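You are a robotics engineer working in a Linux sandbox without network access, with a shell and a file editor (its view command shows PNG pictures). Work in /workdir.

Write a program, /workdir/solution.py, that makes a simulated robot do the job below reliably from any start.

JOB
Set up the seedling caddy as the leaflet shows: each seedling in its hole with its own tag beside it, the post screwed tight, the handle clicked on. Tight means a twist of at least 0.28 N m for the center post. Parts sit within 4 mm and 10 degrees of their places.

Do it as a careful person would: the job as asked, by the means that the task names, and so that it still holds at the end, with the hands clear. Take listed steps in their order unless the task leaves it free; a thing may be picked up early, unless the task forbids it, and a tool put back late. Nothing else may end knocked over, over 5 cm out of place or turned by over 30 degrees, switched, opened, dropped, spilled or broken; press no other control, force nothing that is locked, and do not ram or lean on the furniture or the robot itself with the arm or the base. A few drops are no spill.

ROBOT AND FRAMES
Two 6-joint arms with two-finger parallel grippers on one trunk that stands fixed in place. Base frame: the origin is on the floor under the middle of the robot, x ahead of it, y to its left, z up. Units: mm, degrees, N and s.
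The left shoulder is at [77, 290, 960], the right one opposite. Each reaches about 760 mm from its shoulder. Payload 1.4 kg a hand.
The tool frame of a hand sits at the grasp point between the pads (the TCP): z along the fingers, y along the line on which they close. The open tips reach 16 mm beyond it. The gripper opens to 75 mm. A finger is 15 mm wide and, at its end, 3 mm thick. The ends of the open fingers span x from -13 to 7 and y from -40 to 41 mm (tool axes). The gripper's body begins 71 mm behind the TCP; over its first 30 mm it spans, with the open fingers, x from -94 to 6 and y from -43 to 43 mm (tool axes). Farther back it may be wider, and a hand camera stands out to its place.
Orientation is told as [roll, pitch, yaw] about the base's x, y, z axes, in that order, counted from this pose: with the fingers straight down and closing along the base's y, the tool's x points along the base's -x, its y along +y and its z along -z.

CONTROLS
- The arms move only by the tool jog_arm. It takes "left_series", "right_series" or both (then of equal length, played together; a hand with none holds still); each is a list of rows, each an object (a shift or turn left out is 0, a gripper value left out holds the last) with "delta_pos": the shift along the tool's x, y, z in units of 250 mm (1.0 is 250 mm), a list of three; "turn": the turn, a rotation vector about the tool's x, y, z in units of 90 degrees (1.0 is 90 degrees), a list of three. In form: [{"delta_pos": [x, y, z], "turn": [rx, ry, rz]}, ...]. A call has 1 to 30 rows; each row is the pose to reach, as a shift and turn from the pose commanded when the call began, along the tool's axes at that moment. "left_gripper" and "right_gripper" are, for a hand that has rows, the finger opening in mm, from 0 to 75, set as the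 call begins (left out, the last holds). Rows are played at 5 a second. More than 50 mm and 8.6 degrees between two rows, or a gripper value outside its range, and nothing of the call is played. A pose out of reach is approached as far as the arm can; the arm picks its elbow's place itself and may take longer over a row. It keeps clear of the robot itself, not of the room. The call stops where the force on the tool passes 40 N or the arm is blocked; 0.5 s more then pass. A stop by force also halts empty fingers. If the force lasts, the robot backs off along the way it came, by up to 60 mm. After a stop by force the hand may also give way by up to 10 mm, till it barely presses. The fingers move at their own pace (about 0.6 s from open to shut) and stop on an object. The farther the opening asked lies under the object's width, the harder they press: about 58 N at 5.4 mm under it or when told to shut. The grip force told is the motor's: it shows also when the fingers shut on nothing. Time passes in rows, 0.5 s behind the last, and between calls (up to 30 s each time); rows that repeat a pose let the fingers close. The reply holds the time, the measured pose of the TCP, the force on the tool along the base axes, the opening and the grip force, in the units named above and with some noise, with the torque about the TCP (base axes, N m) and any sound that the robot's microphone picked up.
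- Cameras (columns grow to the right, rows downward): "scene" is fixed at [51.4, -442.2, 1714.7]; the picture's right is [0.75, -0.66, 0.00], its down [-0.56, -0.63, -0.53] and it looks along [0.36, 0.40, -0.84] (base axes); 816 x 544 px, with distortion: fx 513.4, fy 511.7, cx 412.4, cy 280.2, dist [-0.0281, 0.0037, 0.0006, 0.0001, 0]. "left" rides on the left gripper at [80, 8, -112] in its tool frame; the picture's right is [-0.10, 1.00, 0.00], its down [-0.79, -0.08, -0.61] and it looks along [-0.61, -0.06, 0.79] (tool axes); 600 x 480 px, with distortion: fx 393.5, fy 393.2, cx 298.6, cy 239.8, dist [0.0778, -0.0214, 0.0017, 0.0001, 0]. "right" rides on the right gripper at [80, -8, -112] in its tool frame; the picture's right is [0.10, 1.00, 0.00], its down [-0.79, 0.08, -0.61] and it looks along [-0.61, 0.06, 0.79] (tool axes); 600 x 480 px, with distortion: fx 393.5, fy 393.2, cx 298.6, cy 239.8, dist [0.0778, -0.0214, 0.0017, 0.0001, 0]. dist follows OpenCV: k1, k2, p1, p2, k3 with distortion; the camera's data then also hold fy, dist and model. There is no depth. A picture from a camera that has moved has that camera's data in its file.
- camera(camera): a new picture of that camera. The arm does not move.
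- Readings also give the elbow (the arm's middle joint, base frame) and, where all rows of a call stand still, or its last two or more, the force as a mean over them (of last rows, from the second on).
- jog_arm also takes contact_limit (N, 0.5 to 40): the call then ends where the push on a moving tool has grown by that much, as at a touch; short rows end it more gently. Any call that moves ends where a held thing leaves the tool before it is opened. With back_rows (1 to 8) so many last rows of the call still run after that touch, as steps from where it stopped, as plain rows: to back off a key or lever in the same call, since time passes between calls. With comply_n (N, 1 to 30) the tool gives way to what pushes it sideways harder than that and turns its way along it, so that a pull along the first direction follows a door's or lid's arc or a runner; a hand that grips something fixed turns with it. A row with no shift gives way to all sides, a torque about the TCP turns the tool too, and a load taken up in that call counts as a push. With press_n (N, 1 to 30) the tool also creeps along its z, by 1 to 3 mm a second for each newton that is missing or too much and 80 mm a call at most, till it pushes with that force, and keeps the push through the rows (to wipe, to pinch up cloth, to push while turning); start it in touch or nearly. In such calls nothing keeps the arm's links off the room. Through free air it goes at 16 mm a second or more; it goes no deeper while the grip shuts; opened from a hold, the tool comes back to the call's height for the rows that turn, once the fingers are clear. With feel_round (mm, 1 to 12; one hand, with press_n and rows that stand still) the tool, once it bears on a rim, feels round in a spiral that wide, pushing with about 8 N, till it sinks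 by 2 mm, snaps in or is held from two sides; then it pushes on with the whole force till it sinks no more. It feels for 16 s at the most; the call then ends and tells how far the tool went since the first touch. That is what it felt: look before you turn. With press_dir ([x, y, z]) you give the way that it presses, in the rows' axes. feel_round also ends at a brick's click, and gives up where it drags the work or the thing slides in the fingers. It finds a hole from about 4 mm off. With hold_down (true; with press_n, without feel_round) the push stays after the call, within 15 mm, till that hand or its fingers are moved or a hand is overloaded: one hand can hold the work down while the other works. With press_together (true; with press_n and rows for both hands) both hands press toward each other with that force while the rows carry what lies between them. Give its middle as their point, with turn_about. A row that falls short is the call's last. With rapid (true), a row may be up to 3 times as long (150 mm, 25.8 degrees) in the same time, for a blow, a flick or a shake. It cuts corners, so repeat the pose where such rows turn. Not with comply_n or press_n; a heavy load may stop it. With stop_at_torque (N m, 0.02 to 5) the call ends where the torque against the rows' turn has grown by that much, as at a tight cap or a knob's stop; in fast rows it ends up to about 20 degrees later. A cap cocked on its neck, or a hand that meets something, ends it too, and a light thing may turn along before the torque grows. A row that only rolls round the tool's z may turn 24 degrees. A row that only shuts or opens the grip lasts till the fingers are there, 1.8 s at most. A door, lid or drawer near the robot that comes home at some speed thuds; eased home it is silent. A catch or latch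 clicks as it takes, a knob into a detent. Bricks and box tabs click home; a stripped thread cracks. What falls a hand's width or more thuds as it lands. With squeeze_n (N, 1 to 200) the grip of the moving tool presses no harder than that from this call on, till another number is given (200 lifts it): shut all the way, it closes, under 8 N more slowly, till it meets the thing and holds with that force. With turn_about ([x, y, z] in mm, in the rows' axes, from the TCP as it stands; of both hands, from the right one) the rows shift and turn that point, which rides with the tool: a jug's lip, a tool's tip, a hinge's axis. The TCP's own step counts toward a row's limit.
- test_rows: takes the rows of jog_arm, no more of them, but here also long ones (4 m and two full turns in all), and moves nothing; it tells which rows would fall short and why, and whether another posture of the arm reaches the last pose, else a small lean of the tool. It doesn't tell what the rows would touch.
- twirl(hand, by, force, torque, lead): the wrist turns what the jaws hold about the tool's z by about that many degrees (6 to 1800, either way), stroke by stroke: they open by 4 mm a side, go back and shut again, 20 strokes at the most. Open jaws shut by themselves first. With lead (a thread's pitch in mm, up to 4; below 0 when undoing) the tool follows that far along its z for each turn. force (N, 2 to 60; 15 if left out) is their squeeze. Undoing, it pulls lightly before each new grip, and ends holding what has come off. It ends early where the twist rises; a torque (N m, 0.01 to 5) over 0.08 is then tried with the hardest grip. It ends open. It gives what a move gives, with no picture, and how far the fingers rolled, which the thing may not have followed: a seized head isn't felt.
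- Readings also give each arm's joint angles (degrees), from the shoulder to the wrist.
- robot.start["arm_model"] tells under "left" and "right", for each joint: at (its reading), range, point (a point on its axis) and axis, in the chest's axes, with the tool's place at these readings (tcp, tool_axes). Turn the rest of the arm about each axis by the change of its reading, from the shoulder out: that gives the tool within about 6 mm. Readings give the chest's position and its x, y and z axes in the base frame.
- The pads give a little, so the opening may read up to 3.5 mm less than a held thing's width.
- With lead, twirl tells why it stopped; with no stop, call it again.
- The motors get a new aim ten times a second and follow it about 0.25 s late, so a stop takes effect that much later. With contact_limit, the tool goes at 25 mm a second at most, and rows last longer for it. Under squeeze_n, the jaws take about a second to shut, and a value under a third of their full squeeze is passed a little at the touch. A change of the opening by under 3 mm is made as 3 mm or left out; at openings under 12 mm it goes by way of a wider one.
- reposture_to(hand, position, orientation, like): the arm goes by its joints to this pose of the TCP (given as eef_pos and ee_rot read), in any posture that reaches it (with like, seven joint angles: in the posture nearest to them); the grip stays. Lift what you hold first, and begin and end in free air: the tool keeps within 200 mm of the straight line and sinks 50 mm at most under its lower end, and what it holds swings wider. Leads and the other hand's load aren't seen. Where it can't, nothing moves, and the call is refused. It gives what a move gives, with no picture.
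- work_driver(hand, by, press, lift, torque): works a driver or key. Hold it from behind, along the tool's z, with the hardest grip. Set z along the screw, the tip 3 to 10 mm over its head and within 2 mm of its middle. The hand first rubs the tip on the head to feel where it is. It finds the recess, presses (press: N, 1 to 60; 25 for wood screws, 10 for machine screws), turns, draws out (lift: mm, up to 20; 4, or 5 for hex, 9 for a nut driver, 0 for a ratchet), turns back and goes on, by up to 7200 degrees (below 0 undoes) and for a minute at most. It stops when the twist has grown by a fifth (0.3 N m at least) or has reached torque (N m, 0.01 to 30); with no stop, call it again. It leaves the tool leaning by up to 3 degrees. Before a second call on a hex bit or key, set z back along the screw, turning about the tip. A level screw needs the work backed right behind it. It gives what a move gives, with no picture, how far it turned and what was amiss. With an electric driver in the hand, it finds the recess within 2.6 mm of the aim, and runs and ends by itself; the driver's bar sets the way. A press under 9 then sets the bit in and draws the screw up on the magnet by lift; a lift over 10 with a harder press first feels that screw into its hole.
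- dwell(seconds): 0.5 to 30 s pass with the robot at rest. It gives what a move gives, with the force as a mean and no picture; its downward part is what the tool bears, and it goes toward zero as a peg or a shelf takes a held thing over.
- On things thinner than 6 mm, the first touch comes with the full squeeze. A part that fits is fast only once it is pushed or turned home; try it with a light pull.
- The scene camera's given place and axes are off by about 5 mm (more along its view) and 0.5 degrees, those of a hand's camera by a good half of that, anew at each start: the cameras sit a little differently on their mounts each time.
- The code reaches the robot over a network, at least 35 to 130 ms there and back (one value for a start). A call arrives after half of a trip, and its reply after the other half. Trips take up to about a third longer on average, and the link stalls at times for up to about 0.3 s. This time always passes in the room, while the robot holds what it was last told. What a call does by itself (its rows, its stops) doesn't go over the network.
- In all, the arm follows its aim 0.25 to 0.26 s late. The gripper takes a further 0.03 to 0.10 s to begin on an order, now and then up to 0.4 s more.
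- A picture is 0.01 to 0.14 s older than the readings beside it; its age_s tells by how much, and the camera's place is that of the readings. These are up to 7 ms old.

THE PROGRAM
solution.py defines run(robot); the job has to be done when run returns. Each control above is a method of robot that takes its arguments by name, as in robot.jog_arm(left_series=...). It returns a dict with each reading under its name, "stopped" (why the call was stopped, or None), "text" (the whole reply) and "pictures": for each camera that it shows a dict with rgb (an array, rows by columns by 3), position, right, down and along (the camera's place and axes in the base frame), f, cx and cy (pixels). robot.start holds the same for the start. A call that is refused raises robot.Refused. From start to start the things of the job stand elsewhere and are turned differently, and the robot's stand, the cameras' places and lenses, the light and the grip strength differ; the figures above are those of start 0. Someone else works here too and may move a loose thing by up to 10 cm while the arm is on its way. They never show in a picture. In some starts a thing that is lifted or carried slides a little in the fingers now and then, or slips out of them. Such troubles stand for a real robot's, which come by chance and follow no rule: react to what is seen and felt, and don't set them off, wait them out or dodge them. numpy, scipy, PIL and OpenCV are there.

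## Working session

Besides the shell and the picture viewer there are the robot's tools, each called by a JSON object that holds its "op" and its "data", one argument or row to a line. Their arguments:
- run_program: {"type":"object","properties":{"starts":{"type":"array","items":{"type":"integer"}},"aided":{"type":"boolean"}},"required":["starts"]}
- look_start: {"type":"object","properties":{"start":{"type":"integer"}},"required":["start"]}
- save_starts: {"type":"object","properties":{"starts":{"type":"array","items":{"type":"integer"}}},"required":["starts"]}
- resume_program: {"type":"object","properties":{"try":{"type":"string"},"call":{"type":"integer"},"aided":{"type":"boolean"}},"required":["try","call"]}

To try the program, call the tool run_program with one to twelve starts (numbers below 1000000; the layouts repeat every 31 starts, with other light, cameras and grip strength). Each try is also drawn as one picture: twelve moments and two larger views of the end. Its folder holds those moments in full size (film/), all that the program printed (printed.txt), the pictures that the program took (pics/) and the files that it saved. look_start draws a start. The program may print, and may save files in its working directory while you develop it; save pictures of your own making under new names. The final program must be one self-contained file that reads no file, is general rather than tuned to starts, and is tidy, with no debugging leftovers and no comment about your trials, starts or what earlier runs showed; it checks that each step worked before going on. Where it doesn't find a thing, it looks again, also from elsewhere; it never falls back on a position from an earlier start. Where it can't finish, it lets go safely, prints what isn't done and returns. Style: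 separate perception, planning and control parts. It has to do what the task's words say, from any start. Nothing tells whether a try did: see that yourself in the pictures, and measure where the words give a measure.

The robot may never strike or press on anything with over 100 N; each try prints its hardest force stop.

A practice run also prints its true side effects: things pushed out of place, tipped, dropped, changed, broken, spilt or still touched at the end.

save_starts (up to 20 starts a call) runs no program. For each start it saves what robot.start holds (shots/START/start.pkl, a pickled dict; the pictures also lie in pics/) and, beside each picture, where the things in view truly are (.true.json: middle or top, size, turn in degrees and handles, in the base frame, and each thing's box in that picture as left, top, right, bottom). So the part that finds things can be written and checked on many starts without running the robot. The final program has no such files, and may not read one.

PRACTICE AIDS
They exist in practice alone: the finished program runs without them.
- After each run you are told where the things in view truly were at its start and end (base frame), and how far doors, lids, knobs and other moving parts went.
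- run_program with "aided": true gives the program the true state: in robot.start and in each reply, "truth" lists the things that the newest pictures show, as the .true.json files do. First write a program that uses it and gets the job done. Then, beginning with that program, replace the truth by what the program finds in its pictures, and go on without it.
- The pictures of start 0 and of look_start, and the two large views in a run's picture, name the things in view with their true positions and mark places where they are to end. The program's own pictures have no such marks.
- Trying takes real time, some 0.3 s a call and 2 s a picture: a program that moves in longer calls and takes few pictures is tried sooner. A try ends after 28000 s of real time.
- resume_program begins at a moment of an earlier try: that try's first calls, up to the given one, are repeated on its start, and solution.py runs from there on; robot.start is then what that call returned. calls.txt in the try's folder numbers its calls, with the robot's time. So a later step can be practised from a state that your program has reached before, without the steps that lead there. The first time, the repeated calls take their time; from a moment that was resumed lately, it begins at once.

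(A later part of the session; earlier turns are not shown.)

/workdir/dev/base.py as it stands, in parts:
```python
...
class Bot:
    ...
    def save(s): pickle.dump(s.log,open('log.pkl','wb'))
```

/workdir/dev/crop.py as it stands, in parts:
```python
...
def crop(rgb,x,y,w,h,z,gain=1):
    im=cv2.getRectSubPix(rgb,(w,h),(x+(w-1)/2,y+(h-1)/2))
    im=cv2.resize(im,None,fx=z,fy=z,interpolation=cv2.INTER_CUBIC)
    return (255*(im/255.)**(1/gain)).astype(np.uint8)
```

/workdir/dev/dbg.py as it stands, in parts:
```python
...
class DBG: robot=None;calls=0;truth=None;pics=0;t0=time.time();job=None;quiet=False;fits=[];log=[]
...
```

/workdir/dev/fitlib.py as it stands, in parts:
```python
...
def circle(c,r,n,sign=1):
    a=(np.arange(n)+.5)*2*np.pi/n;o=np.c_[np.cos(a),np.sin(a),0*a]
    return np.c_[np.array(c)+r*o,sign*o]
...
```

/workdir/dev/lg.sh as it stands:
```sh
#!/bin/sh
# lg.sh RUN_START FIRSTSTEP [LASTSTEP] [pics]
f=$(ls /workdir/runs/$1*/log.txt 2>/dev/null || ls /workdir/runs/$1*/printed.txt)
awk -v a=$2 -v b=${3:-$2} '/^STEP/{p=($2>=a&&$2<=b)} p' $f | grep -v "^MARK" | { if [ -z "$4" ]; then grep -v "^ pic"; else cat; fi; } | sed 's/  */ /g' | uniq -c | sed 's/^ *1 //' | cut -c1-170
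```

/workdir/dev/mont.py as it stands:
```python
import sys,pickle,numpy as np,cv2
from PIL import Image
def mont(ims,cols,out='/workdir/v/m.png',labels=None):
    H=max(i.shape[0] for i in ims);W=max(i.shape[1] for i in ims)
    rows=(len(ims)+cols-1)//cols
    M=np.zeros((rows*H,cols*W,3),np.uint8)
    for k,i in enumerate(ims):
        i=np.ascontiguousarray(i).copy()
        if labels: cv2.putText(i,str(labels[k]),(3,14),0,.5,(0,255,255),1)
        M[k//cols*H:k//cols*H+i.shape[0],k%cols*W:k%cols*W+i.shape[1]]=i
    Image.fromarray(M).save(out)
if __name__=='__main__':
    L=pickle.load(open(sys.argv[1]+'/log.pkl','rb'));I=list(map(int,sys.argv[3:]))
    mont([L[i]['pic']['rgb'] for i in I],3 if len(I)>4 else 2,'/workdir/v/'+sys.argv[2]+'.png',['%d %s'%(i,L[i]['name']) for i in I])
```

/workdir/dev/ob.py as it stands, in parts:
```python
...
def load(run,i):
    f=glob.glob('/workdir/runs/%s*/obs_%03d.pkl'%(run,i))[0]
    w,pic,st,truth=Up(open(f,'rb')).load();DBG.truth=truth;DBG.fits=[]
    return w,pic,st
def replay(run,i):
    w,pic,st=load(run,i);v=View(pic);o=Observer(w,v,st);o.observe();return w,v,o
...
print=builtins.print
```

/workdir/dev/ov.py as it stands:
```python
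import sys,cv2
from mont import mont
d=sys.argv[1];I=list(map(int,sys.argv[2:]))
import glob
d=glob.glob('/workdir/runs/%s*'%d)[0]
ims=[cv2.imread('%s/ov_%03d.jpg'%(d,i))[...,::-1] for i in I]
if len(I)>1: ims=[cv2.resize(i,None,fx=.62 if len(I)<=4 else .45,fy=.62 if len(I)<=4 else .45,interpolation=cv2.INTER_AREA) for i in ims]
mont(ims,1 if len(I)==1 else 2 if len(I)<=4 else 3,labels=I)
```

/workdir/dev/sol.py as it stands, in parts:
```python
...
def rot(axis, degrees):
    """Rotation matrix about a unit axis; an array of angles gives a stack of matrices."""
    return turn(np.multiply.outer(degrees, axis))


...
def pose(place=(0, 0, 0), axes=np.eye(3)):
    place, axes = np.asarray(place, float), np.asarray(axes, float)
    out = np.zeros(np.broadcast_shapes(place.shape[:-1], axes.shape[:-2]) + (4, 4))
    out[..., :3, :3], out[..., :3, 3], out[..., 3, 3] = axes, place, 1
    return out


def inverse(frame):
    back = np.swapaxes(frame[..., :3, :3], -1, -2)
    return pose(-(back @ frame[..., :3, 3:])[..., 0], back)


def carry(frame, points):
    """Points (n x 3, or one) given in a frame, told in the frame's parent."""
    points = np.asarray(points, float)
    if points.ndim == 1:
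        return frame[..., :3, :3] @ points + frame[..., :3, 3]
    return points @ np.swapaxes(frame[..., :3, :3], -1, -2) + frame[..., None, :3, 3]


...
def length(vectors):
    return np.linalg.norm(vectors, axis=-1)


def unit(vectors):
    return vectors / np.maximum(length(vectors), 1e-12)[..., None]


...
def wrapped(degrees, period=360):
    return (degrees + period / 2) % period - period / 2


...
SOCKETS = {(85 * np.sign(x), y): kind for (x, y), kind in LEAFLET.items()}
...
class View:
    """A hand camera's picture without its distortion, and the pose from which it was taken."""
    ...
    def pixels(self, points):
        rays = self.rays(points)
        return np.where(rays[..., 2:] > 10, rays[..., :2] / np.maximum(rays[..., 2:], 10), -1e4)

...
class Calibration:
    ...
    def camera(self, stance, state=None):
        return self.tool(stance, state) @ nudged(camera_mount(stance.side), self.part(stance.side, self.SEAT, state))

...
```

View /workdir/v/m.png

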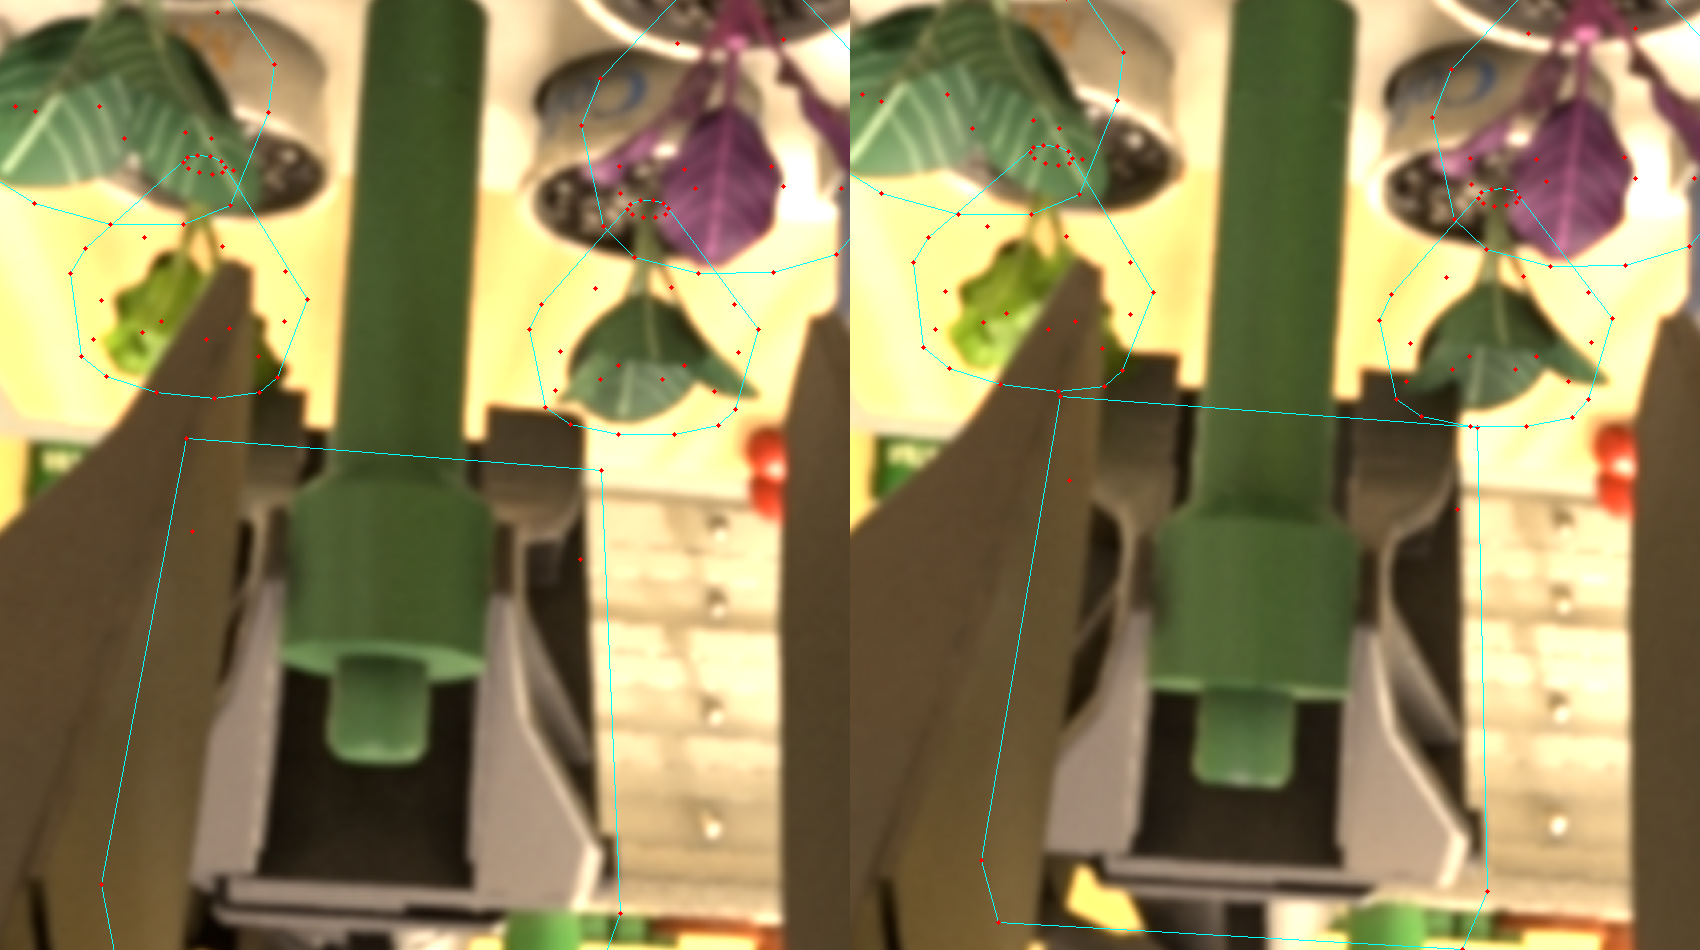

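View /workdir/runs/034_start99/film/07_887s.png

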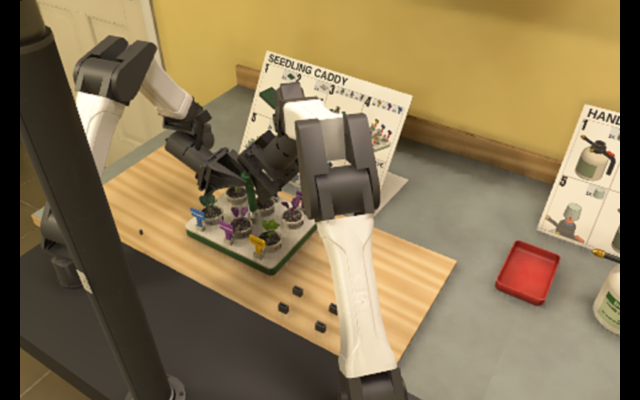

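```bash
cd /workdir/dev; cat > t38.py <<'E'
from ob import *
C=[]
for f in sorted(glob.glob('/workdir/runs/034_start*/obs_*.pkl')):
    run=f.split('/')[-2];i=int(f[-7:-4])
    if i<45 or i>125: continue
    w,pic,st=load(run,i)
    if not w.bystander or w.bystander.side==st.side: continue
    tool=w.calibration.tool(w.bystander);cam=w.calibration.camera(st);v=View.__new__(View)
    p=carry(tool,np.array([-80,0,-60.]));s=carry(inverse(cam),p);u=s[:2]/s[2]*393+(300,240)
    if not(40<u[0]<560 and 20<u[1]<350): continue
    C.append((abs(unit(p-cam[:3,3])@tool[:3,1]),run,i,u))
C.sort(key=lambda c:-c[0]);print([(round(c[0],2),c[1],c[2]) for c in C[:30]])
ims=[];seen=set()
for c in C:
    if (c[1],round(c[0],1)) in seen or len(ims)>=4: continue
    seen.add((c[1],round(c[0],1)))
    w,v,o=replay(c[1],c[2]);tool=w.calibration.tool(w.bystander);op=w.bystander.opening
    sg=np.sign(carry(inverse(tool),v.eye)[1]);u=v.pixels(carry(tool,np.array([-45,sg*30,-50.])))
    im=cv2.resize(np.uint8(255*np.clip(v.rgb/160,0,1)**.7),None,fx=3,fy=3,interpolation=cv2.INTER_CUBIC)
    for s,f in w.bystander_solids[:6]:
        cv2.polylines(im,[cv2.convexHull(np.int32(v.pixels(carry(f,s.corners))*3+1))],True,(0,255,255),1)
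    for x in range(-100,11,10):
        for z in range(-100,11,10): cv2.circle(im,tuple(np.int32(v.pixels(carry(tool,np.array([x,sg*(op/2+24),z],float)))*3+1).tolist()),2,(255,0,0) if x%50 and z%50 else (255,255,0),-1)
    a=np.clip(np.int32(u*3)-(380,300),0,None);ims.append(im[a[1]:a[1]+600,a[0]:a[0]+760])
mont(ims,2)
E
python3 t38.py
```

```text
[(np.float64(0.95), '034_start107', 94), (np.float64(0.95), '034_start107', 95), (np.float64(0.92), '034_start107', 112), (np.float64(0.89), '034_start94', 117), (np.float64(0.89), '034_start100', 79), (np.float64(0.88), '034_start105', 55), (np.float64(0.88), '034_start107', 110), (np.float64(0.88), '034_start107', 59), (np.float64(0.88), '034_start107', 105), (np.float64(0.87), '034_start95', 88), (np.float64(0.87), '034_start107', 106), (np.float64(0.87), '034_start105', 84), (np.float64(0.87), '034_start107', 109), (np.float64(0.87), '034_start105', 77), (np.float64(0.87), '034_start95', 119), (np.float64(0.86), '034_start100', 87), (np.float64(0.86), '034_start105', 70), (np.float64(0.86), '034_start94', 80), (np.float64(0.85), '034_start94', 88), (np.float64(0.85), '034_start95', 71), (np.float64(0.85), '034_start111', 69), (np.float64(0.85), '034_start100', 95), (np.float64(0.85), '034_start95', 104), (np.float64(0.84), '034_start100', 77), (np.float64(0.84), '034_start94', 52), (np.float64(0.84), '034_start100', 75), (np.float64(0.84), '034_start100', 76), (np.float64(0.84), '034_start111', 76), (np.float64(0.84), '034_start105', 53), (np.float64(0.84), '034_start111', 82)]
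```

View /workdir/v/m.png

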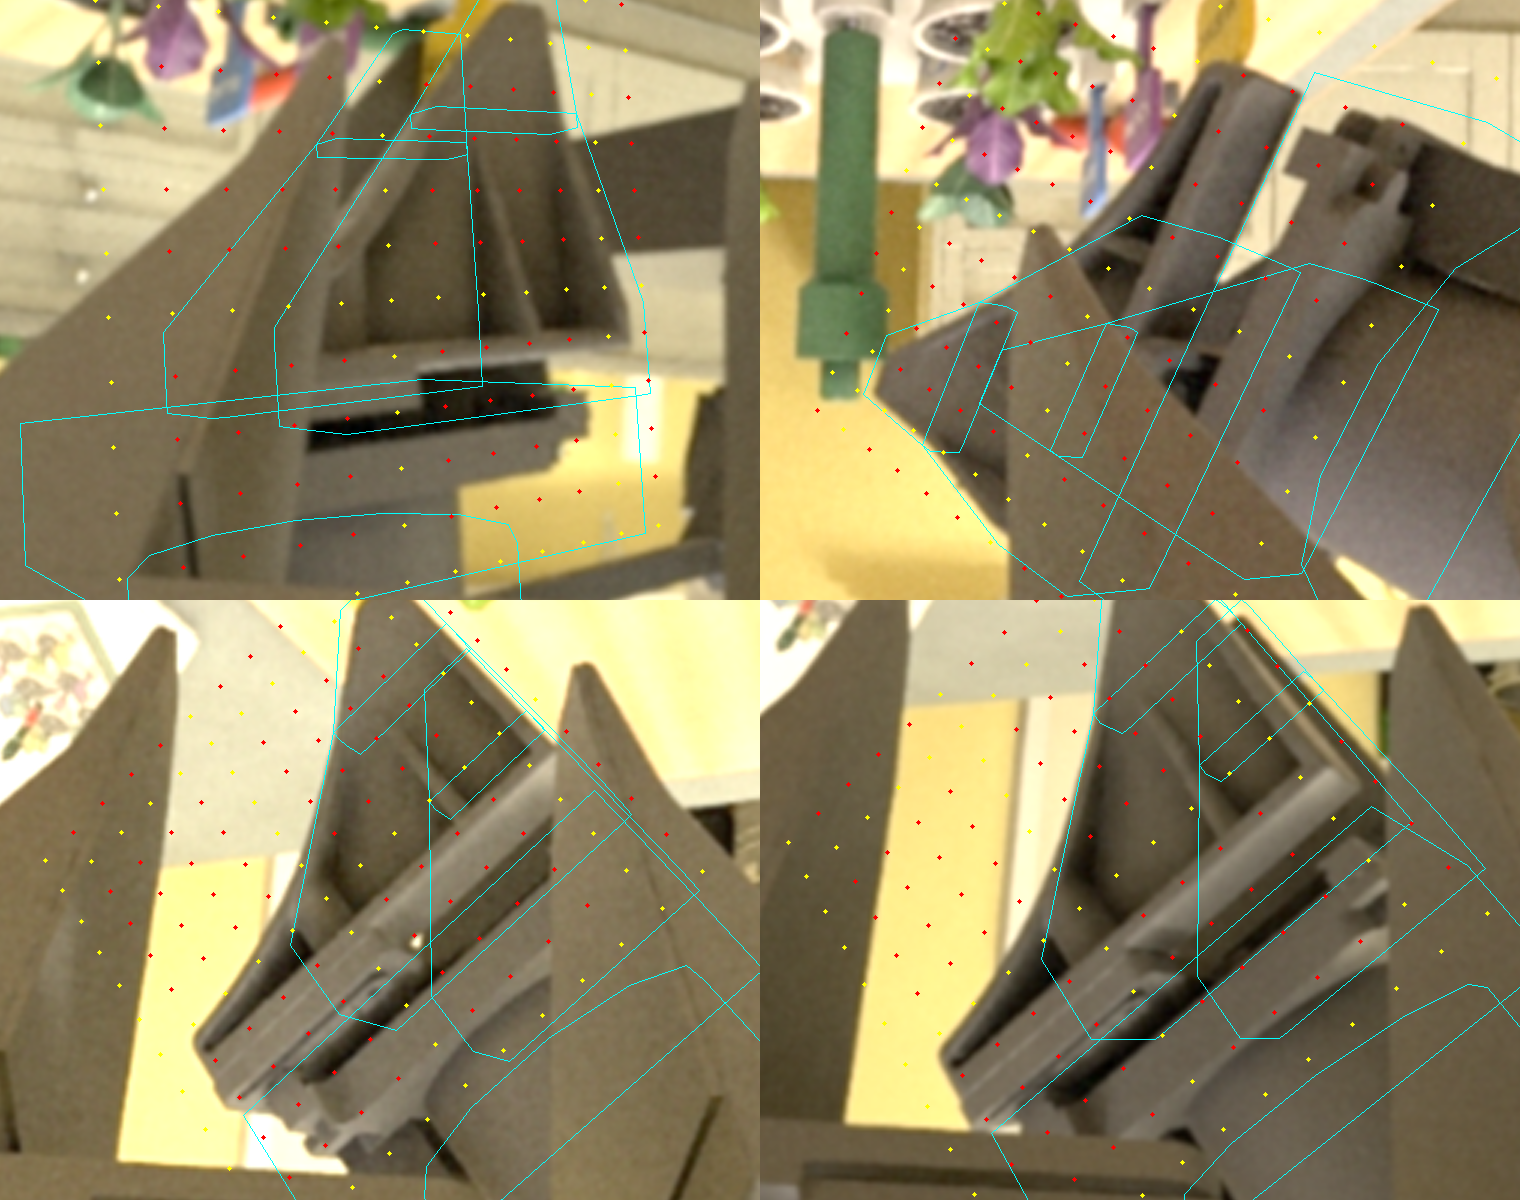

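```bash
cd /workdir/dev; python3 t27.py 034 | tail -30 | cut -c1-200; ./lg.sh 034_start111 9 9 pics; ./lg.sh 034_start109 10 10 pics
```

```text
85 -80 07 L 20>20 true [-3. -1.] 6 down [ 0.8 -0.4] pecks 2.4/1 -0.3/0 -0.5/-6
85 -80 09 R 21>20 true [0. 1.] 0 down [-0.3 -0.4] pecks -0.8/-5
85 -80 11 L 40>40 true [0. 0.] 0 down [ 1.5 -0.4] pecks 3.4/1 -1.2/-6
85 -80 14 R 16>15 true [0.4 0.5] 0 down [-0.8  0.2] pecks 0.2/-9
85 -80 23 L 41>35 true [0. 0.] 0 down [ 1.3 -0.6] pecks 0.0/-4 0.8/-5
85 -80 94 R 40>40 true [-0.4 -0.5] 0 down [0.4 0.9] pecks 0.8/-0 0.1/-5
85 -80 95 L 40>40 true [-0.4 -1.5] 0 down [ 1.3 -1.2] pecks 1.0/-4 0.5/-7
85 -80 99 L 15>15 true [ 0. -1.] 0 down [ 0.1 -0.5] pecks -0.3/-6
85 0 00 R 40>40 true [0.  0.5] 0 down [0.5 0.2] pecks 4.4/1 -0.6/-6
85 0 03 L 10>10 true [0. 0.] 0 down [-0.2 -0.4] pecks -1.5/-6
85 0 05 L 40>40 true [ 1. -1.] 0 down [3.1 0.7] pecks -0.1/-4 -0.6/-5
85 0 07 L 40>40 true [1. 1.] 0 down [1.3 1.7] pecks 0.9/0 0.3/-7
85 0 09 R 30>30 true [3. 1.] 6 down [0.1 1.2] pecks -0.0/-6
85 0 11 L 25>25 true [-1. -1.] 0 down [1.6 2. ] pecks 1.8/-4
85 0 14 R 25>25 true [-1.   0.5] 0 down [-1.   0.6] pecks 0.1/1 -1.5/-7
85 0 23 L 25>25 true [ 0. -1.] 0 down [-0.1 -0.2] pecks -0.6/-7
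85 0 94 L 37>35 true [0. 2.] 0 down [ 0.8 -1.2] pecks 0.2/-5 0.7/-4 0.8/1 -1.2/-4 4.8/2 -1.3/-3 -1.1/-4 5.3/2 -1.3/-4 2.1/0 -0.8/-4 0.1/-4
85 0 95 L 36>35 true [-2.  -1.5] 6 down [1.2 0. ] pecks -0.3/-6
85 0 99 L 11>10 true [ 0. -1.] 0 down [ 0.4 -0.8] pecks -0.8/-9
85 80 00 L 41>40 true [ 0.6 -0.5] 0 down [1.3 0. ] pecks 1.4/-4 0.3/-5
85 80 03 L 7>5 true [0. 0.] 0 down [ 0.1 -1.2] pecks 2.5/1 -1.4/-7
85 80 05 L 40>40 true [ 1. -1.] 0 down [ 0.6 -0.5] pecks -0.2/-3 -1.1/-5
85 80 07 L 10>10 true [1. 0.] 1 down [-0.4 -1. ] pecks -0.9/-6
85 80 09 L 24>25 true [ 0. -1.] 0 down [ 0.  -0.3] pecks -0.8/-9
85 80 11 L 26>25 true [-5.  0.] 4 down [-3.6  1.9] pecks 0.8/3 1.4/1 0.1/-4 1.1/1 -4.1/-6
85 80 14 L 15>15 true [-0.4  0.5] 0 down [ 0.2 -1. ] pecks -0.4/-5
85 80 23 L 16>15 true [ 1. -1.] 0 down [ 0. -1.] pecks -1.1/-9
85 80 94 L 30>30 true [1.4 0.5] 0 down [ 0.1 -1.3] pecks 4.2/1 -1.1/-6
85 80 95 L 26>25 true [ 1.4 -0.5] 0 down [ 1.4 -0. ] pecks 1.2/-0 0.5/-3 -1.0/-11
85 80 99 L 4>5 true [1. 0.] 0 down [-3.7 -0.2] pecks -0.1/-7
STEP 9 set a mustard tag t=469 real 485
 pic 51 c217 L 0.3s 16 PlSeSeSeSeSeTaTaTaTaTaSe | pl:81/89 
PLAN t=474 mustard tag L cost 0.5 tilt 26>25 az -1>-1 [85. 80. 30.] 
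 before mustard tag seen [-153.94 -190.06 -0.21] yaw -0.0 tilt 0.6 true [-155. -190. 28.] yaw -90.0 tilt 0 err [ 0.77 -0.04 -0.21]
 pic 52 c225 L 0.4s 16 PlSeSeSeSeSeTaTaTaSe | pl:87/97 ta:72/75 
 width 37.5 24.8 [ 0.17 1.73 -1.09 -1.88 0.55 1.16]
 held mustard tag seen [-155.52 -187.77 34.85] yaw -0.4 tilt 2.6 true [-157. -189. 63.] yaw -90.0 tilt 3 err [ 1.57 -0.06 -0.18]
 pic 53 c227 L 0.2s 16 PlSeSeSeSeSeTaSe | pl:30/32 ta:63/63 
 pic 54 c231 R 0.4s 16 PlHaSeSeSeSeSeTaSe | pl:89/104 po:12/26 po:13/25 ta:23/25 
 spotted mustard tag seen [80.89 78.87 51. ] yaw 0.2 tilt 1.0 true [82. 78. 79.] yaw -90.0 tilt 1 err [-0.81 0.5 -0.01]
 hover [-3.43 -1.1 9.03]
 peck [0. 0.] [ 0.78 -1.66 2.72] [3.4, -1.5, 7.2]
 pic 55 c236 R 0.7s 16 PlHaSeSeSeSeSeTaSe | pl:99/104 po:12/26 po:13/25 ta:17/17 
 spotted mustard tag seen [86.36 77.83 42.86] yaw 0.2 tilt 1.7 true [86. 76. 70.] yaw -90.0 tilt 2 err [-0.46 2.05 0.85]
 seen [ 2.03 -2.26 0.9 ]
 peck [-1.42 1.58] [ 1.37 -1.55 0.63] [3.0, -0.7, 6.5]
 pic 56 c239 R 0.4s 16 PlHaSeSeSeSeSeTaSe | pl:100/106 po:13/26 po:13/25 ta:17/17 
 spotted mustard tag seen [85.78 78.51 42.61] yaw 0.1 tilt 0.6 true [86. 77. 70.] yaw -90.0 tilt 2 err [-0.43 1.7 0.61]
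 seen [ 1.57 -1.64 0.65]
 peck [-2.52 2.73] [ 0.05 -0.1 -4.28] [2.2, 0.1, 1.7]
 pic 57 c242 R 0.4s 16 PlHaSeSeSeSeSeSe | pl:103/107 po:13/25 po:12/25 
 spotted mustard tag UNSEEN [84.23 80.03 37.68] yaw 0.0 tilt 0.7 true [84. 79. 65.] yaw -90.0 tilt 2 err [-0.08 1.18 0.67]
 seen [ 0.06 -0.1 -4.29]
 pic 58 c244 R 0.4s 16 PlHaSeSeSeSeSeTaSe | pl:102/106 po:13/24 po:12/25 ta:21/22 
 peck [-2.77 3.64] [1.09 2.23 0.7 ] [-1.2, -0.3, 1.6]
 pic 59 c246 R 0.3s 16 PlHaSeSeSeSeSeTaSe | pl:102/106 po:12/26 po:12/25 ta:17/17 
 spotted mustard tag seen [84.82 82.54 42.6 ] yaw 0.2 tilt 1.2 true [84. 80. 70.] yaw -90.0 tilt 2 err [0.22 2.61 0.6 ]
 seen [1.07 2.11 0.63]
 peck [-4.36 2.37] [-4.09 2.88 -5.68] [0.1, 0.6, 1.9]
 pic 60 c249 R 0.4s 16 PlHaSeSeSeSeSeSe | pl:94/101 po:13/26 po:14/27 
 spotted mustard tag UNSEEN [79.69 83.28 36.31] yaw 0.3 tilt 0.2 true [80. 81. 64.] yaw -90.0 tilt 3 err [-0.34 2.34 0.31]
 seen [-4.3 2.98 -5.67]
 down [-3.63 1.85 0.65] [2.9, -0.8, 2.6]
 pic 61 c255 L 0.2s 16 PlSeSeSeSeSeTaSe | pl:40/40 
 pic 62 c256 R 0.4s 16 PlHaSeSeSeSeSeTaSe | pl:92/102 po:13/26 po:13/27 
 after mustard tag seen [81.89 80.71 29.1 ] yaw 0.1 tilt 0.1 true [81. 80. 58.] yaw -90.0 tilt 4 err [ 0.82 0.72 -0.9 ]
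STEP 10 set a collard tag t=538 real 583
 pic 60 c251 R 0.3s 16 SeSeSeSeSeTaTaTaTaTaPlSe | pl:35/38 
PLAN t=546 collard tag R cost 0.7 tilt 30>30 az 0>-0 [85. 0. 30.] 
 before collard tag seen [-105.15 -359.14 0.14] yaw 0.1 tilt 0.1 true [-105. -360. 28.] yaw -90.0 tilt 0 err [-0.21 0.83 0.14]
 pic 61 c256 R 0.2s 16 SeSeSeSeSeTaTaTaTaTaPlSe | pl:19/24 ta:76/77 
 width 37.1 22.0 [-0.2 0.23 0.95 -0.25 -0.62 0.13]
 held collard tag seen [-106.33 -358.67 36.49] yaw -0.0 tilt 1.2 true [-107. -360. 65.] yaw -90.0 tilt 0 err [ 0.1 1.15 -0.52]
 pic 62 c258 R 0.3s 16 SeSeSeSeSeTaTaPlSe | pl:27/34 se:37/68 se:39/69 ta:63/64 
 pic 63 c261 L 0.3s 16 SeSeSeSeSeTaTaPlSe | pl:172/188 ta:37/38 
 spotted collard tag seen [77.63 2.89 50.69] yaw 0.6 tilt 3.1 true [79. 2. 79.] yaw -90.0 tilt 3 err [ 0.13 0.68 -0.35]
 hover [-6.68 2.47 8.94]
 peck [0. 0.] [-0.01 0.45 -6.15] [-0.1, -0.5, 1.3]
 pic 64 c264 L 0.3s 16 SeSeSeSeSeTaTaPlSe | pl:163/177 ta:24/27 
 spotted collard tag seen [84.51 0.5 36.45] yaw 0.4 tilt 0.3 true [84. 1. 65.] yaw -90.0 tilt 1 err [ 0.47 -0.36 -0.55]
 seen [ 0.21 0.07 -5.3 ]
 down [ 0.09 1.24 -0.32] [1.1, 1.5, 2.0]
 pic 65 c270 R 0.2s 16 SeSeSeSeSeTaTaPlSe | pl:29/38 
 pic 66 c271 L 0.3s 16 SeSeSeSeSeTaTaPlSe | pl:162/179 
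 after collard tag seen [85.25 0.79 30.97] yaw -0.2 tilt 4.1 true [87. 1. 58.] yaw -90.0 tilt 6 err [0.21 0.15 0.9 ]
```

```bash
cd /workdir/dev; ./lg.sh 034_start103 15 17 pics | grep -v "twist\|stroke" | cut -c1-150 | head -60
```

```text
STEP 15 screw the post tight t=871 real 1033
 pic 105 c417 L 0.3s 16 PoSeTaTaSeSeSeSeTaTaTaTaSeHaPl | pl:90/96 po:45/68 po:44/68 
PLAN t=881 post L cost 0.0 tilt 0>0 az -61>-0 [ 0. 0. 53.5] 
 before post seen [-144.57 209.47 0.55] yaw 11.5 tilt 0.3 true [-145. 210. 53.] yaw -90.0 tilt 0 err [ 0.31 -0.31 0.55]
 pic 106 c424 L 0.6s 16 SeTaTaSeSeSeSeTaTaTaTaSeHaPl | pl:85/91 po:34/62 po:35/62 
 width 25.9 56.9 [-0.78 0. 0.88 0. 0. 0. ]
 held post UNSEEN [-142.56 209.23 36.6 ] yaw 11.5 tilt 0.4 true [-142. 210. 89.] yaw -90.0 tilt 0 err [-0.88 -0.59 0.6 ]
 pic 107 c427 L 0.7s 16 PoSeTaTaSeSeSeSeTaTaTaTaSePl | pl:102/132 po:37/49 po:37/47 
 pic 108 c430 R 1.0s 16 SeTaTaSeSeSeSeTaTaTaTaSeHaPl | pl:108/168 pl:137/168 po:28/52 po:30/50 
 spotted post UNSEEN [-0.13 1.6 65.34] yaw -120.4 tilt 0.2 true [ -1. 3. 118.] yaw 138.0 tilt 1 err [ 1. -1.21 0.33]
 hover [3.59 1.49 5.67]
 peck [0. 0.] [-1.78 -1.93 -0.43] [3.3, -2.9, 9.4]
 pic 109 c435 R 1.3s 16 SeTaTaSeSeSeSeTaTaTaTaSeHaPl | pl:144/166 po:22/49 po:21/47 DOUBT post
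 spotted post UNSEEN [-5.5 -1.83 59.24] yaw -120.7 tilt 0.2 true [ -6. 1. 113.] yaw 138.0 tilt 1 err [ 0.36 -2.78 -0.76]
 seen [-1.75 -2.07 -0.42]
 peck [1.22 1.45] [-0.61 0.41 -0.59] [2.6, -3.7, 9.6]
 pic 110 c438 R 1.3s 16 SeTaTaSeSeSeSeTaTaTaTaSeHaPl | pl:146/167 po:25/49 po:21/39 ha:20/31 ha:19/31 ta:39/56 DOUBT post
 spotted post UNSEEN [-4.37 0.66 59.07] yaw -120.3 tilt 0.2 true [ -5. 2. 113.] yaw 139.0 tilt 1 err [ 0.49 -1.29 -0.93]
 seen [-0.58 0.36 -0.6 ]
 peck [2.05 0.78] [ 4.21 -1.28 -7.08] [-0.8, 1.2, 0.6]
 pic 111 c441 R 1.1s 16 SeTaTaSeSeSeSeTaTaTaTaSeHaPl | pl:142/170 po:26/49 po:24/36 DOUBT post
 spotted post UNSEEN [ 0.43 -0.98 52.59] yaw -120.6 tilt 1.0 true [ -1. 0. 107.] yaw 138.0 tilt 1 err [ 0.56 -0.69 -1.42]
 seen [ 4.31 -1.34 -7.1 ]
 down [ 4.44 -1.48 -0.6 ] [3.0, -1.4, 1.6]
 pic 112 c447 L 0.3s 16 PoSeTaTaSeSeSeSeTaTaTaTaSePl | pl:115/145 
 pic 113 c448 R 0.9s 16 PoSeTaTaSeSeSeSeTaTaTaTaSeHaPl | pl:138/165 ha:19/31 ha:20/30 
 after post seen [-1.67 1.15 53.2 ] yaw -120.6 tilt 0.5 true [ -1. 0. 106.] yaw 138.0 tilt 0 err [-1.11 0.92 0.2 ]
 pic 114 c451 L 0.6s 16 PoSeTaTaSeSeSeSeTaTaTaTaSePl | pl:124/141 
 pic 115 c454 L 0.4s 16 PoSeTaTaSeSeSeSeTaTaTaTaSePl | pl:106/124 
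 pic 116 c462 L 0.4s 16 PoSeTaTaSeSeSeSeTaTaTaTaSePl | pl:112/128 
 pic 117 c471 L 0.4s 16 PoSeTaTaSeSeSeSeTaTaTaTaSePl | pl:114/129 
 pic 118 c479 L 0.4s 16 PoSeTaTaSeSeSeSeTaTaTaTaSePl | pl:110/128 
 pic 119 c487 L 0.5s 16 PoSeTaTaSeSeSeSeTaTaTaTaSePl | pl:114/130 
 pic 120 c495 L 0.6s 16 PoSeTaTaSeSeSeSeTaTaTaTaSePl | pl:113/129 
 pic 121 c503 L 0.5s 16 PoSeTaTaSeSeSeSeTaTaTaTaSePl | pl:112/128 
 pic 122 c511 L 0.4s 16 PoSeTaTaSeSeSeSeTaTaTaTaSePl | pl:114/130 
 pic 123 c520 L 0.5s 16 PoSeTaTaSeSeSeSeTaTaTaTaSePl | pl:113/130 
 pic 124 c528 L 0.4s 16 PoSeTaTaSeSeSeSeTaTaTaTaSePl | pl:117/130 
 pic 125 c537 L 0.5s 16 PoSeTaTaSeSeSeSeTaTaTaTaSePl | pl:118/132 
 pic 126 c544 L 0.6s 16 PoSeTaTaSeSeSeSeTaTaTaTaSePl | pl:127/137 
STEP 16 put the caddy where it stood t=1184 real 1553
 pic 127 c547 L 0.4s 16 PoSeTaTaSeSeSeSeTaTaTaTaSePl | pl:115/147 
PLAN t=1193 post L cost 0.0 tilt 0>0 az -141>30 [ 2.44 -4.18 48.95] 
 before post seen [-1.34 3.69 49.08] yaw -120.1 tilt 0.2 true [ -1. 3. 101.] yaw 110.0 tilt 0 err [-0.17 0.83 1.08]
 pic 128 c560 L 0.4s 16 PoSeTaTaSeSeSeSeTaTaTaTaSePl | pl:114/147 
 dragged [ 1.99 -4.03 -0. ]
 plate seen [-3.22 2.54 30.32] yaw -0.3 tilt 0.1 true [-3. 1. 33.] yaw 90.0 tilt 0 err [-0.22 1.54 0.82]
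 pic 129 c562 L 0.5s 16 PoSeTaTaSeSeSeSeTaTaTaTaSePl | pl:117/154 
PLAN t=1221 post L cost 0.0 tilt 0>0 az -138>-121 [ 3.65 -2.71 48.74] 
 before post seen [-2.74 1.97 48.75] yaw -120.0 tilt 0.2 true [ -2. 1. 101.] yaw 110.0 tilt 0 err [-0.64 1.07 0.75]
 pic 130 c577 L 0.5s 16 PoSeTaTaSeSeSeSeTaTaTaTaSePl | pl:116/147 
 dragged [ 3.17 -2.52 -0. ]
 plate seen [-3.61 3.44 30.31] yaw 0.0 tilt 0.1 true [-3. 1. 33.] yaw 90.0 tilt 0 err [-0.62 2.44 0.81]
STEP 17 click the handle on t=1253 real 1656
 pic 131 c580 L 0.1s 16 Ha | 
PLAN t=1260 handle L cost 6.6 tilt 1>1 az -161>30 [-161.71 287.74 16.01] STOPOVER
 before handle seen [-158.8 306.39 16.1 ] yaw -151.2 tilt 104.4 true [-174. 296. 11.] yaw -62.0 tilt 104 err [-0.54 1.87 0.5 ]
 pic 132 c587 L 0.1s 16 Ha | ha:117/129 
 width 16.7 57.1 [-1.05 -0. 1.01 0.28 0.48 -0.05]
 held handle seen [-157.45 306.4 52.63] yaw -150.2 tilt 104.4 true [-173. 297. 48.] yaw -62.0 tilt 105 err [-0.2 0.92 0.02]
```

```bash
cd /workdir/dev; ./lg.sh 034_start103 17 17 pics | cut -c1-150 | sed -n 8,40p; for s in 105 95 100 99 109; do echo $s; grep -A1 "dragged" ../runs/034_start$s/log.txt | sed 's/  */ /g' | cut -c1-120; done; cat > t39.py <<'E'
from ob import *
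run=sys.argv[1];last={}
import re
steps={};s=0
for l in open(glob.glob('/workdir/runs/%s*/log.txt'%run)[0]):
    if l.startswith('STEP'): s=int(l.split()[1])
    if l.startswith(' pic'): steps[int(l.split()[1])]=s
for f in sorted(glob.glob('/workdir/runs/%s*/obs_*.pkl'%run)):
    i=int(f[-7:-4]);w,pic,st=load(run,i);T=DBG.truth or []
    P=[x for x in T if 'plate' in x['name']]
    if not P: continue
    C=pose(P[0]['centre'],rot(Z,wrapped(P[0]['yaw']+90,180)))
    for x in T:
        if 'tag' in x['name']:
            p=carry(inverse(C),np.array(x['centre'],float))
            for at in SOCKETS:
                d=p[:2]-at
                if length(d)<25 and p[2]<27 and (at not in last or abs(x['tilt']-last[at])>=3):
                    if at in last or x['tilt']>3: print(run[-3:],'pic',i,'step',steps.get(i),np.int32(at),d.round(1),p[2].round(),'tilt',x['tilt'])
                    last[at]=x['tilt']
E
for s in 109 111 94 105 107 95 100 114 103 123; do python3 t39.py 034_start$s; done
```

```text
      4 Trouble: the hand has no clear way
 pic 133 c598 L 0.2s 16 Ha | ha:105/127 
 down [-0.29 0.71 -0.92] [2.5, 1.4, 2.4]
 pic 134 c604 L 0.1s 16 Ha | 
 after handle seen [-166.93 290.96 15.75] yaw 31.0 tilt 104.8 true [-152. 298. 11.] yaw 120.0 tilt 104 err [0.6 1.8 0.04]
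 pic 135 c607 L 0.1s 16 Ha | 
PLAN t=1315 handle L cost 3.6 tilt 20>85 az -150>-0 [ 0. 0. 143.5] 
 before handle seen [-168.45 289.32 16.05] yaw 30.5 tilt 104.7 true [-152. 298. 11.] yaw 120.0 tilt 104 err [-0.91 0.15 0.38]
 ! 613 stopped in row 7 (left hand): the held thing left the tool; the commanded pose is now the measured one {}
Trouble: the left arm stopped: stopped in row 7 (left hand): the held thing left the tool; the commanded pose is now the measured one
 pic 136 c619 L 0.5s 16 PoSeTaTaSeSeSeSeTaTaTaTaSePlHa | pl:123/145 ha:16/67 ha:16/67 
 pic 137 c622 L 0.2s 16 Ha | 
PLAN t=1342 handle L cost 3.9 tilt 20>85 az -137>0 [ 0. 0. 143.5] 
 before handle seen [-166.17 274.93 16.24] yaw 43.1 tilt 105.0 true [-152. 288. 11.] yaw 133.0 tilt 104 err [-1.1 -0.92 0.46]
 pic 138 c627 L 0.1s 16 Ha | ha:116/130 
 width 17.0 57.3 [-0.91 0.22 1. -0.75 0.91 0.41]
 held handle seen [-165.36 275.27 51.48] yaw 38.8 tilt 104.0 true [-152. 287. 47.] yaw 133.0 tilt 104 err [-0.18 0.42 0.02]
 pic 139 c630 L 0.9s 16 PoSeTaTaSeSeSeSeTaTaTaTaSePl | pl:32/37 ha:34/126 ha:49/129 DOUBT handle
 peck [0. 0.] [ 1.02 -1.93 -2.76] [-0.1, 1.1, 3.1]
 peck [-0.71 1.35] [-0.62 0.2 -1.37] [-1.0, 2.0, 4.7]
 peck [0.35 1.42] [-0.2 -0.18 -1.36] [-2.1, 2.1, 4.2]
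 pic 140 c641 L 1.0s 16 PoSeTaTaSeSeSeSeTaTaTaTaSePl | pl:37/43 po:48/80 po:50/80 ha:72/130 ha:78/130 DOUBT handle
 peck [1.34 1.97] [ 1.1 -1.72 -3.4 ] [-1.3, 0.8, 3.1]
 peck [1.41 3.59] [ 1.51 0.4 -1.28] [-1.5, 0.0, 5.2]
 peck [0.35 4.36] [-0.54 0.9 -1.3 ] [-1.0, -0.2, 4.7]
 pic 141 c648 L 1.3s 16 PoSeTaTaSeSeSeSeTaTaTaTaSePl | pl:39/44 po:48/80 po:47/80 ha:46/125 ha:64/130 DOUBT handle
 peck [-0.11 2.69] [ 0.01 1.78 -1.4 ] [-2.1, 2.3, 5.4]
 peck [-0.96 0.39] [ 0.55 1.05 -1.06] [-2.1, 1.6, 4.3]
 peck [-2.18 -1.4 ] [-0.85 -1.99 -1.6 ] [-0.1, 2.0, 3.7]
 pic 142 c655 L 1.0s 16 PoSeTaTaSeSeSeSeTaTaTaTaSePl | pl:41/45 po:43/78 po:50/78 ha:42/125 ha:60/128 DOUBT handle
 peck [-3.05 -0.22] [-1.2 0.23 -1.36] [-0.2, 1.2, 6.2]
 peck [-3.89 -1.01] [-2.23 -0.52 -1.34] [-1.9, 2.8, 4.4]
 peck [-1.49 -1.07] [-0.24 -1.92 -1.04] [-1.9, 1.0, 4.7]
105
 dragged [-46.19 -1.43 0. ]
 plate seen [-43.24 1.18 30.05] yaw -0.9 tilt 0.0 true [-44. 1. 33.] yaw -91.0 tilt 0 err [0.76 0.18 0.55]
--
 dragged [46.21 -1.25 -0. ]
 plate seen [-18.32 -0.94 30.18] yaw -2.4 tilt 0.1 true [-18. -1. 33.] yaw -93.0 tilt 0 err [-0.33 0.06 0.68]
--
 dragged [18.27 1.02 -0. ]
 plate seen [-14.21 -0.15 30.2 ] yaw -3.4 tilt 0.1 true [-14. 0. 33.] yaw -93.0 tilt 0 err [-0.22 -0.15 0.7 ]
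95
 dragged [-45.09 0.03 0. ]
 plate seen [-39.58 2.62 30.09] yaw 0.9 tilt 0.0 true [-39. 2. 33.] yaw -89.0 tilt 0 err [-0.58 0.62 0.59]
--
 dragged [38.36 -0.5 -0. ]
 plate seen [-19.22 -0.35 30.27] yaw -1.5 tilt 0.1 true [-19. 0. 33.] yaw -91.0 tilt 0 err [-0.22 -0.36 0.77]
--
 dragged [19.2 0.46 -0. ]
 plate seen [-16.38 1.05 30.31] yaw -2.4 tilt 0.1 true [-16. 1. 33.] yaw -92.0 tilt 0 err [-0.39 0.05 0.81]
100
 dragged [-44.52 0.11 0. ]
 plate seen [-43.45 -1.25 30.02] yaw -1.1 tilt 0.0 true [-44. -2. 33.] yaw -91.0 tilt 0 err [0.55 0.75 0.52]
--
 dragged [45.09 1.17 -0. ]
 plate seen [-22.95 0.78 30.16] yaw -0.5 tilt 0.2 true [-22. 1. 33.] yaw -90.0 tilt 0 err [-0.96 -0.23 0.66]
--
 dragged [22.87 -0.58 -0. ]
 plate seen [-16.65 1.66 30.09] yaw 0.7 tilt 0.2 true [-16. 2. 33.] yaw -89.0 tilt 0 err [-0.66 -0.34 0.59]
99
109
 dragged [ 7.17 -1.07 -0. ]
 plate seen [-5.57 0.23 30.03] yaw -3.2 tilt 0.0 true [-6. 0. 33.] yaw -93.0 tilt 0 err [0.43 0.23 0.53]
--
 dragged [ 5.55 -0.22 -0. ]
 plate seen [-6.92 -1.52 30.01] yaw -3.2 tilt 0.1 true [-8. -1. 33.] yaw -93.0 tilt 0 err [ 1.08 -0.52 0.51]
109 pic 65 step 10 [85  0] [3. 1.] 25.0 tilt 6
109 pic 103 step 15 [85  0] [-1.  0.] 25.0 tilt 1
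109 pic 116 step 15 [85  0] [-0.5 -4.1] 25.0 tilt 16
109 pic 116 step 15 [-85 -80] [2.3 1. ] 25.0 tilt 6
109 pic 116 step 15 [-85   0] [2.8 0.3] 25.0 tilt 6
111 pic 61 step 9 [85 80] [-5.  0.] 25.0 tilt 4
111 pic 67 step 10 [85 80] [1. 0.] 17.0 tilt 50
111 pic 75 step 10 [85 80] [1. 0.] 17.0 tilt 47
t94 pic 77 step 10 [85 80] [-3.  1.] 25.0 tilt 6
105 pic 121 step 16 [85  0] [2.1 0.6] 25.0 tilt 6
105 pic 121 step 16 [ 85 -80] [-1.8  1.2] 25.0 tilt 6
105 pic 121 step 16 [85 80] [-3.1  0.4] 25.0 tilt 6
105 pic 121 step 16 [-85 -80] [-1.9 -0.7] 25.0 tilt 6
105 pic 121 step 16 [-85  80] [-3.3 -0.5] 25.0 tilt 6
105 pic 121 step 16 [-85   0] [-2.1 -0.6] 25.0 tilt 6
105 pic 139 step 18 [-85   0] [-0.1  0.5] 25.0 tilt 0
107 pic 74 step 11 [ 85 -80] [-3. -1.] 25.0 tilt 6
107 pic 110 step 15 [-85  80] [-2.  0.] 25.0 tilt 6
t95 pic 70 step 10 [85  0] [-2.  -1.4] 25.0 tilt 6
t95 pic 137 step 16 [85 80] [ 2.6 -1.5] 25.0 tilt 6
t95 pic 137 step 16 [-85 -80] [-2.6  1.5] 25.0 tilt 6
t95 pic 137 step 16 [-85  80] [-1.4  0.5] 25.0 tilt 6
t95 pic 137 step 16 [-85   0] [-2.   0.5] 25.0 tilt 6
t95 pic 139 step 16 [ 85 -80] [-3.1 -1.2] 25.0 tilt 6
t95 pic 139 step 16 [-85 -80] [-0.3  1. ] 25.0 tilt 1
t95 pic 139 step 16 [-85  80] [-0.8  0.1] 25.0 tilt 1
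t95 pic 139 step 16 [-85   0] [0.9 0.1] 25.0 tilt 2
100 pic 103 step 12 [-85  80] [ 1.6 -0.4] 25.0 tilt 6
100 pic 135 step 16 [85  0] [-3. -1.] 25.0 tilt 6
100 pic 135 step 16 [ 85 -80] [-3. -1.] 25.0 tilt 6
100 pic 135 step 16 [-85 -80] [-3.  0.] 25.0 tilt 6
100 pic 135 step 16 [85 80] [-2. -2.] 25.0 tilt 6
100 pic 135 step 16 [-85   0] [-3.  1.] 25.0 tilt 6
103 pic 111 step 15 [-85  80] [-2.4  0.5] 24.0 tilt 5
123 pic 71 step 11 [-85 -80] [-3.  0.] 25.0 tilt 6
123 pic 100 step 14 [-85 -80] [0. 0.] 25.0 tilt 0
```

```bash
cd /workdir/dev; python3 -c "
from PIL import Image
i=Image.open('/workdir/runs/035_start117/film.png');print(i.size);w,h=i.size;i.crop((0,int(h*.55),w,h)).save('/workdir/v/m.png')"; python3 ov.py 034_start103 139 142; cp ../v/m.png ../v/a.png;  python3 -c "
from PIL import Image
i=Image.open('/workdir/runs/035_start117/film.png');w,h=i.size;i.crop((0,int(h*.55),w,h)).save('/workdir/v/m.png')"
```

```text
(1280, 1000)
```

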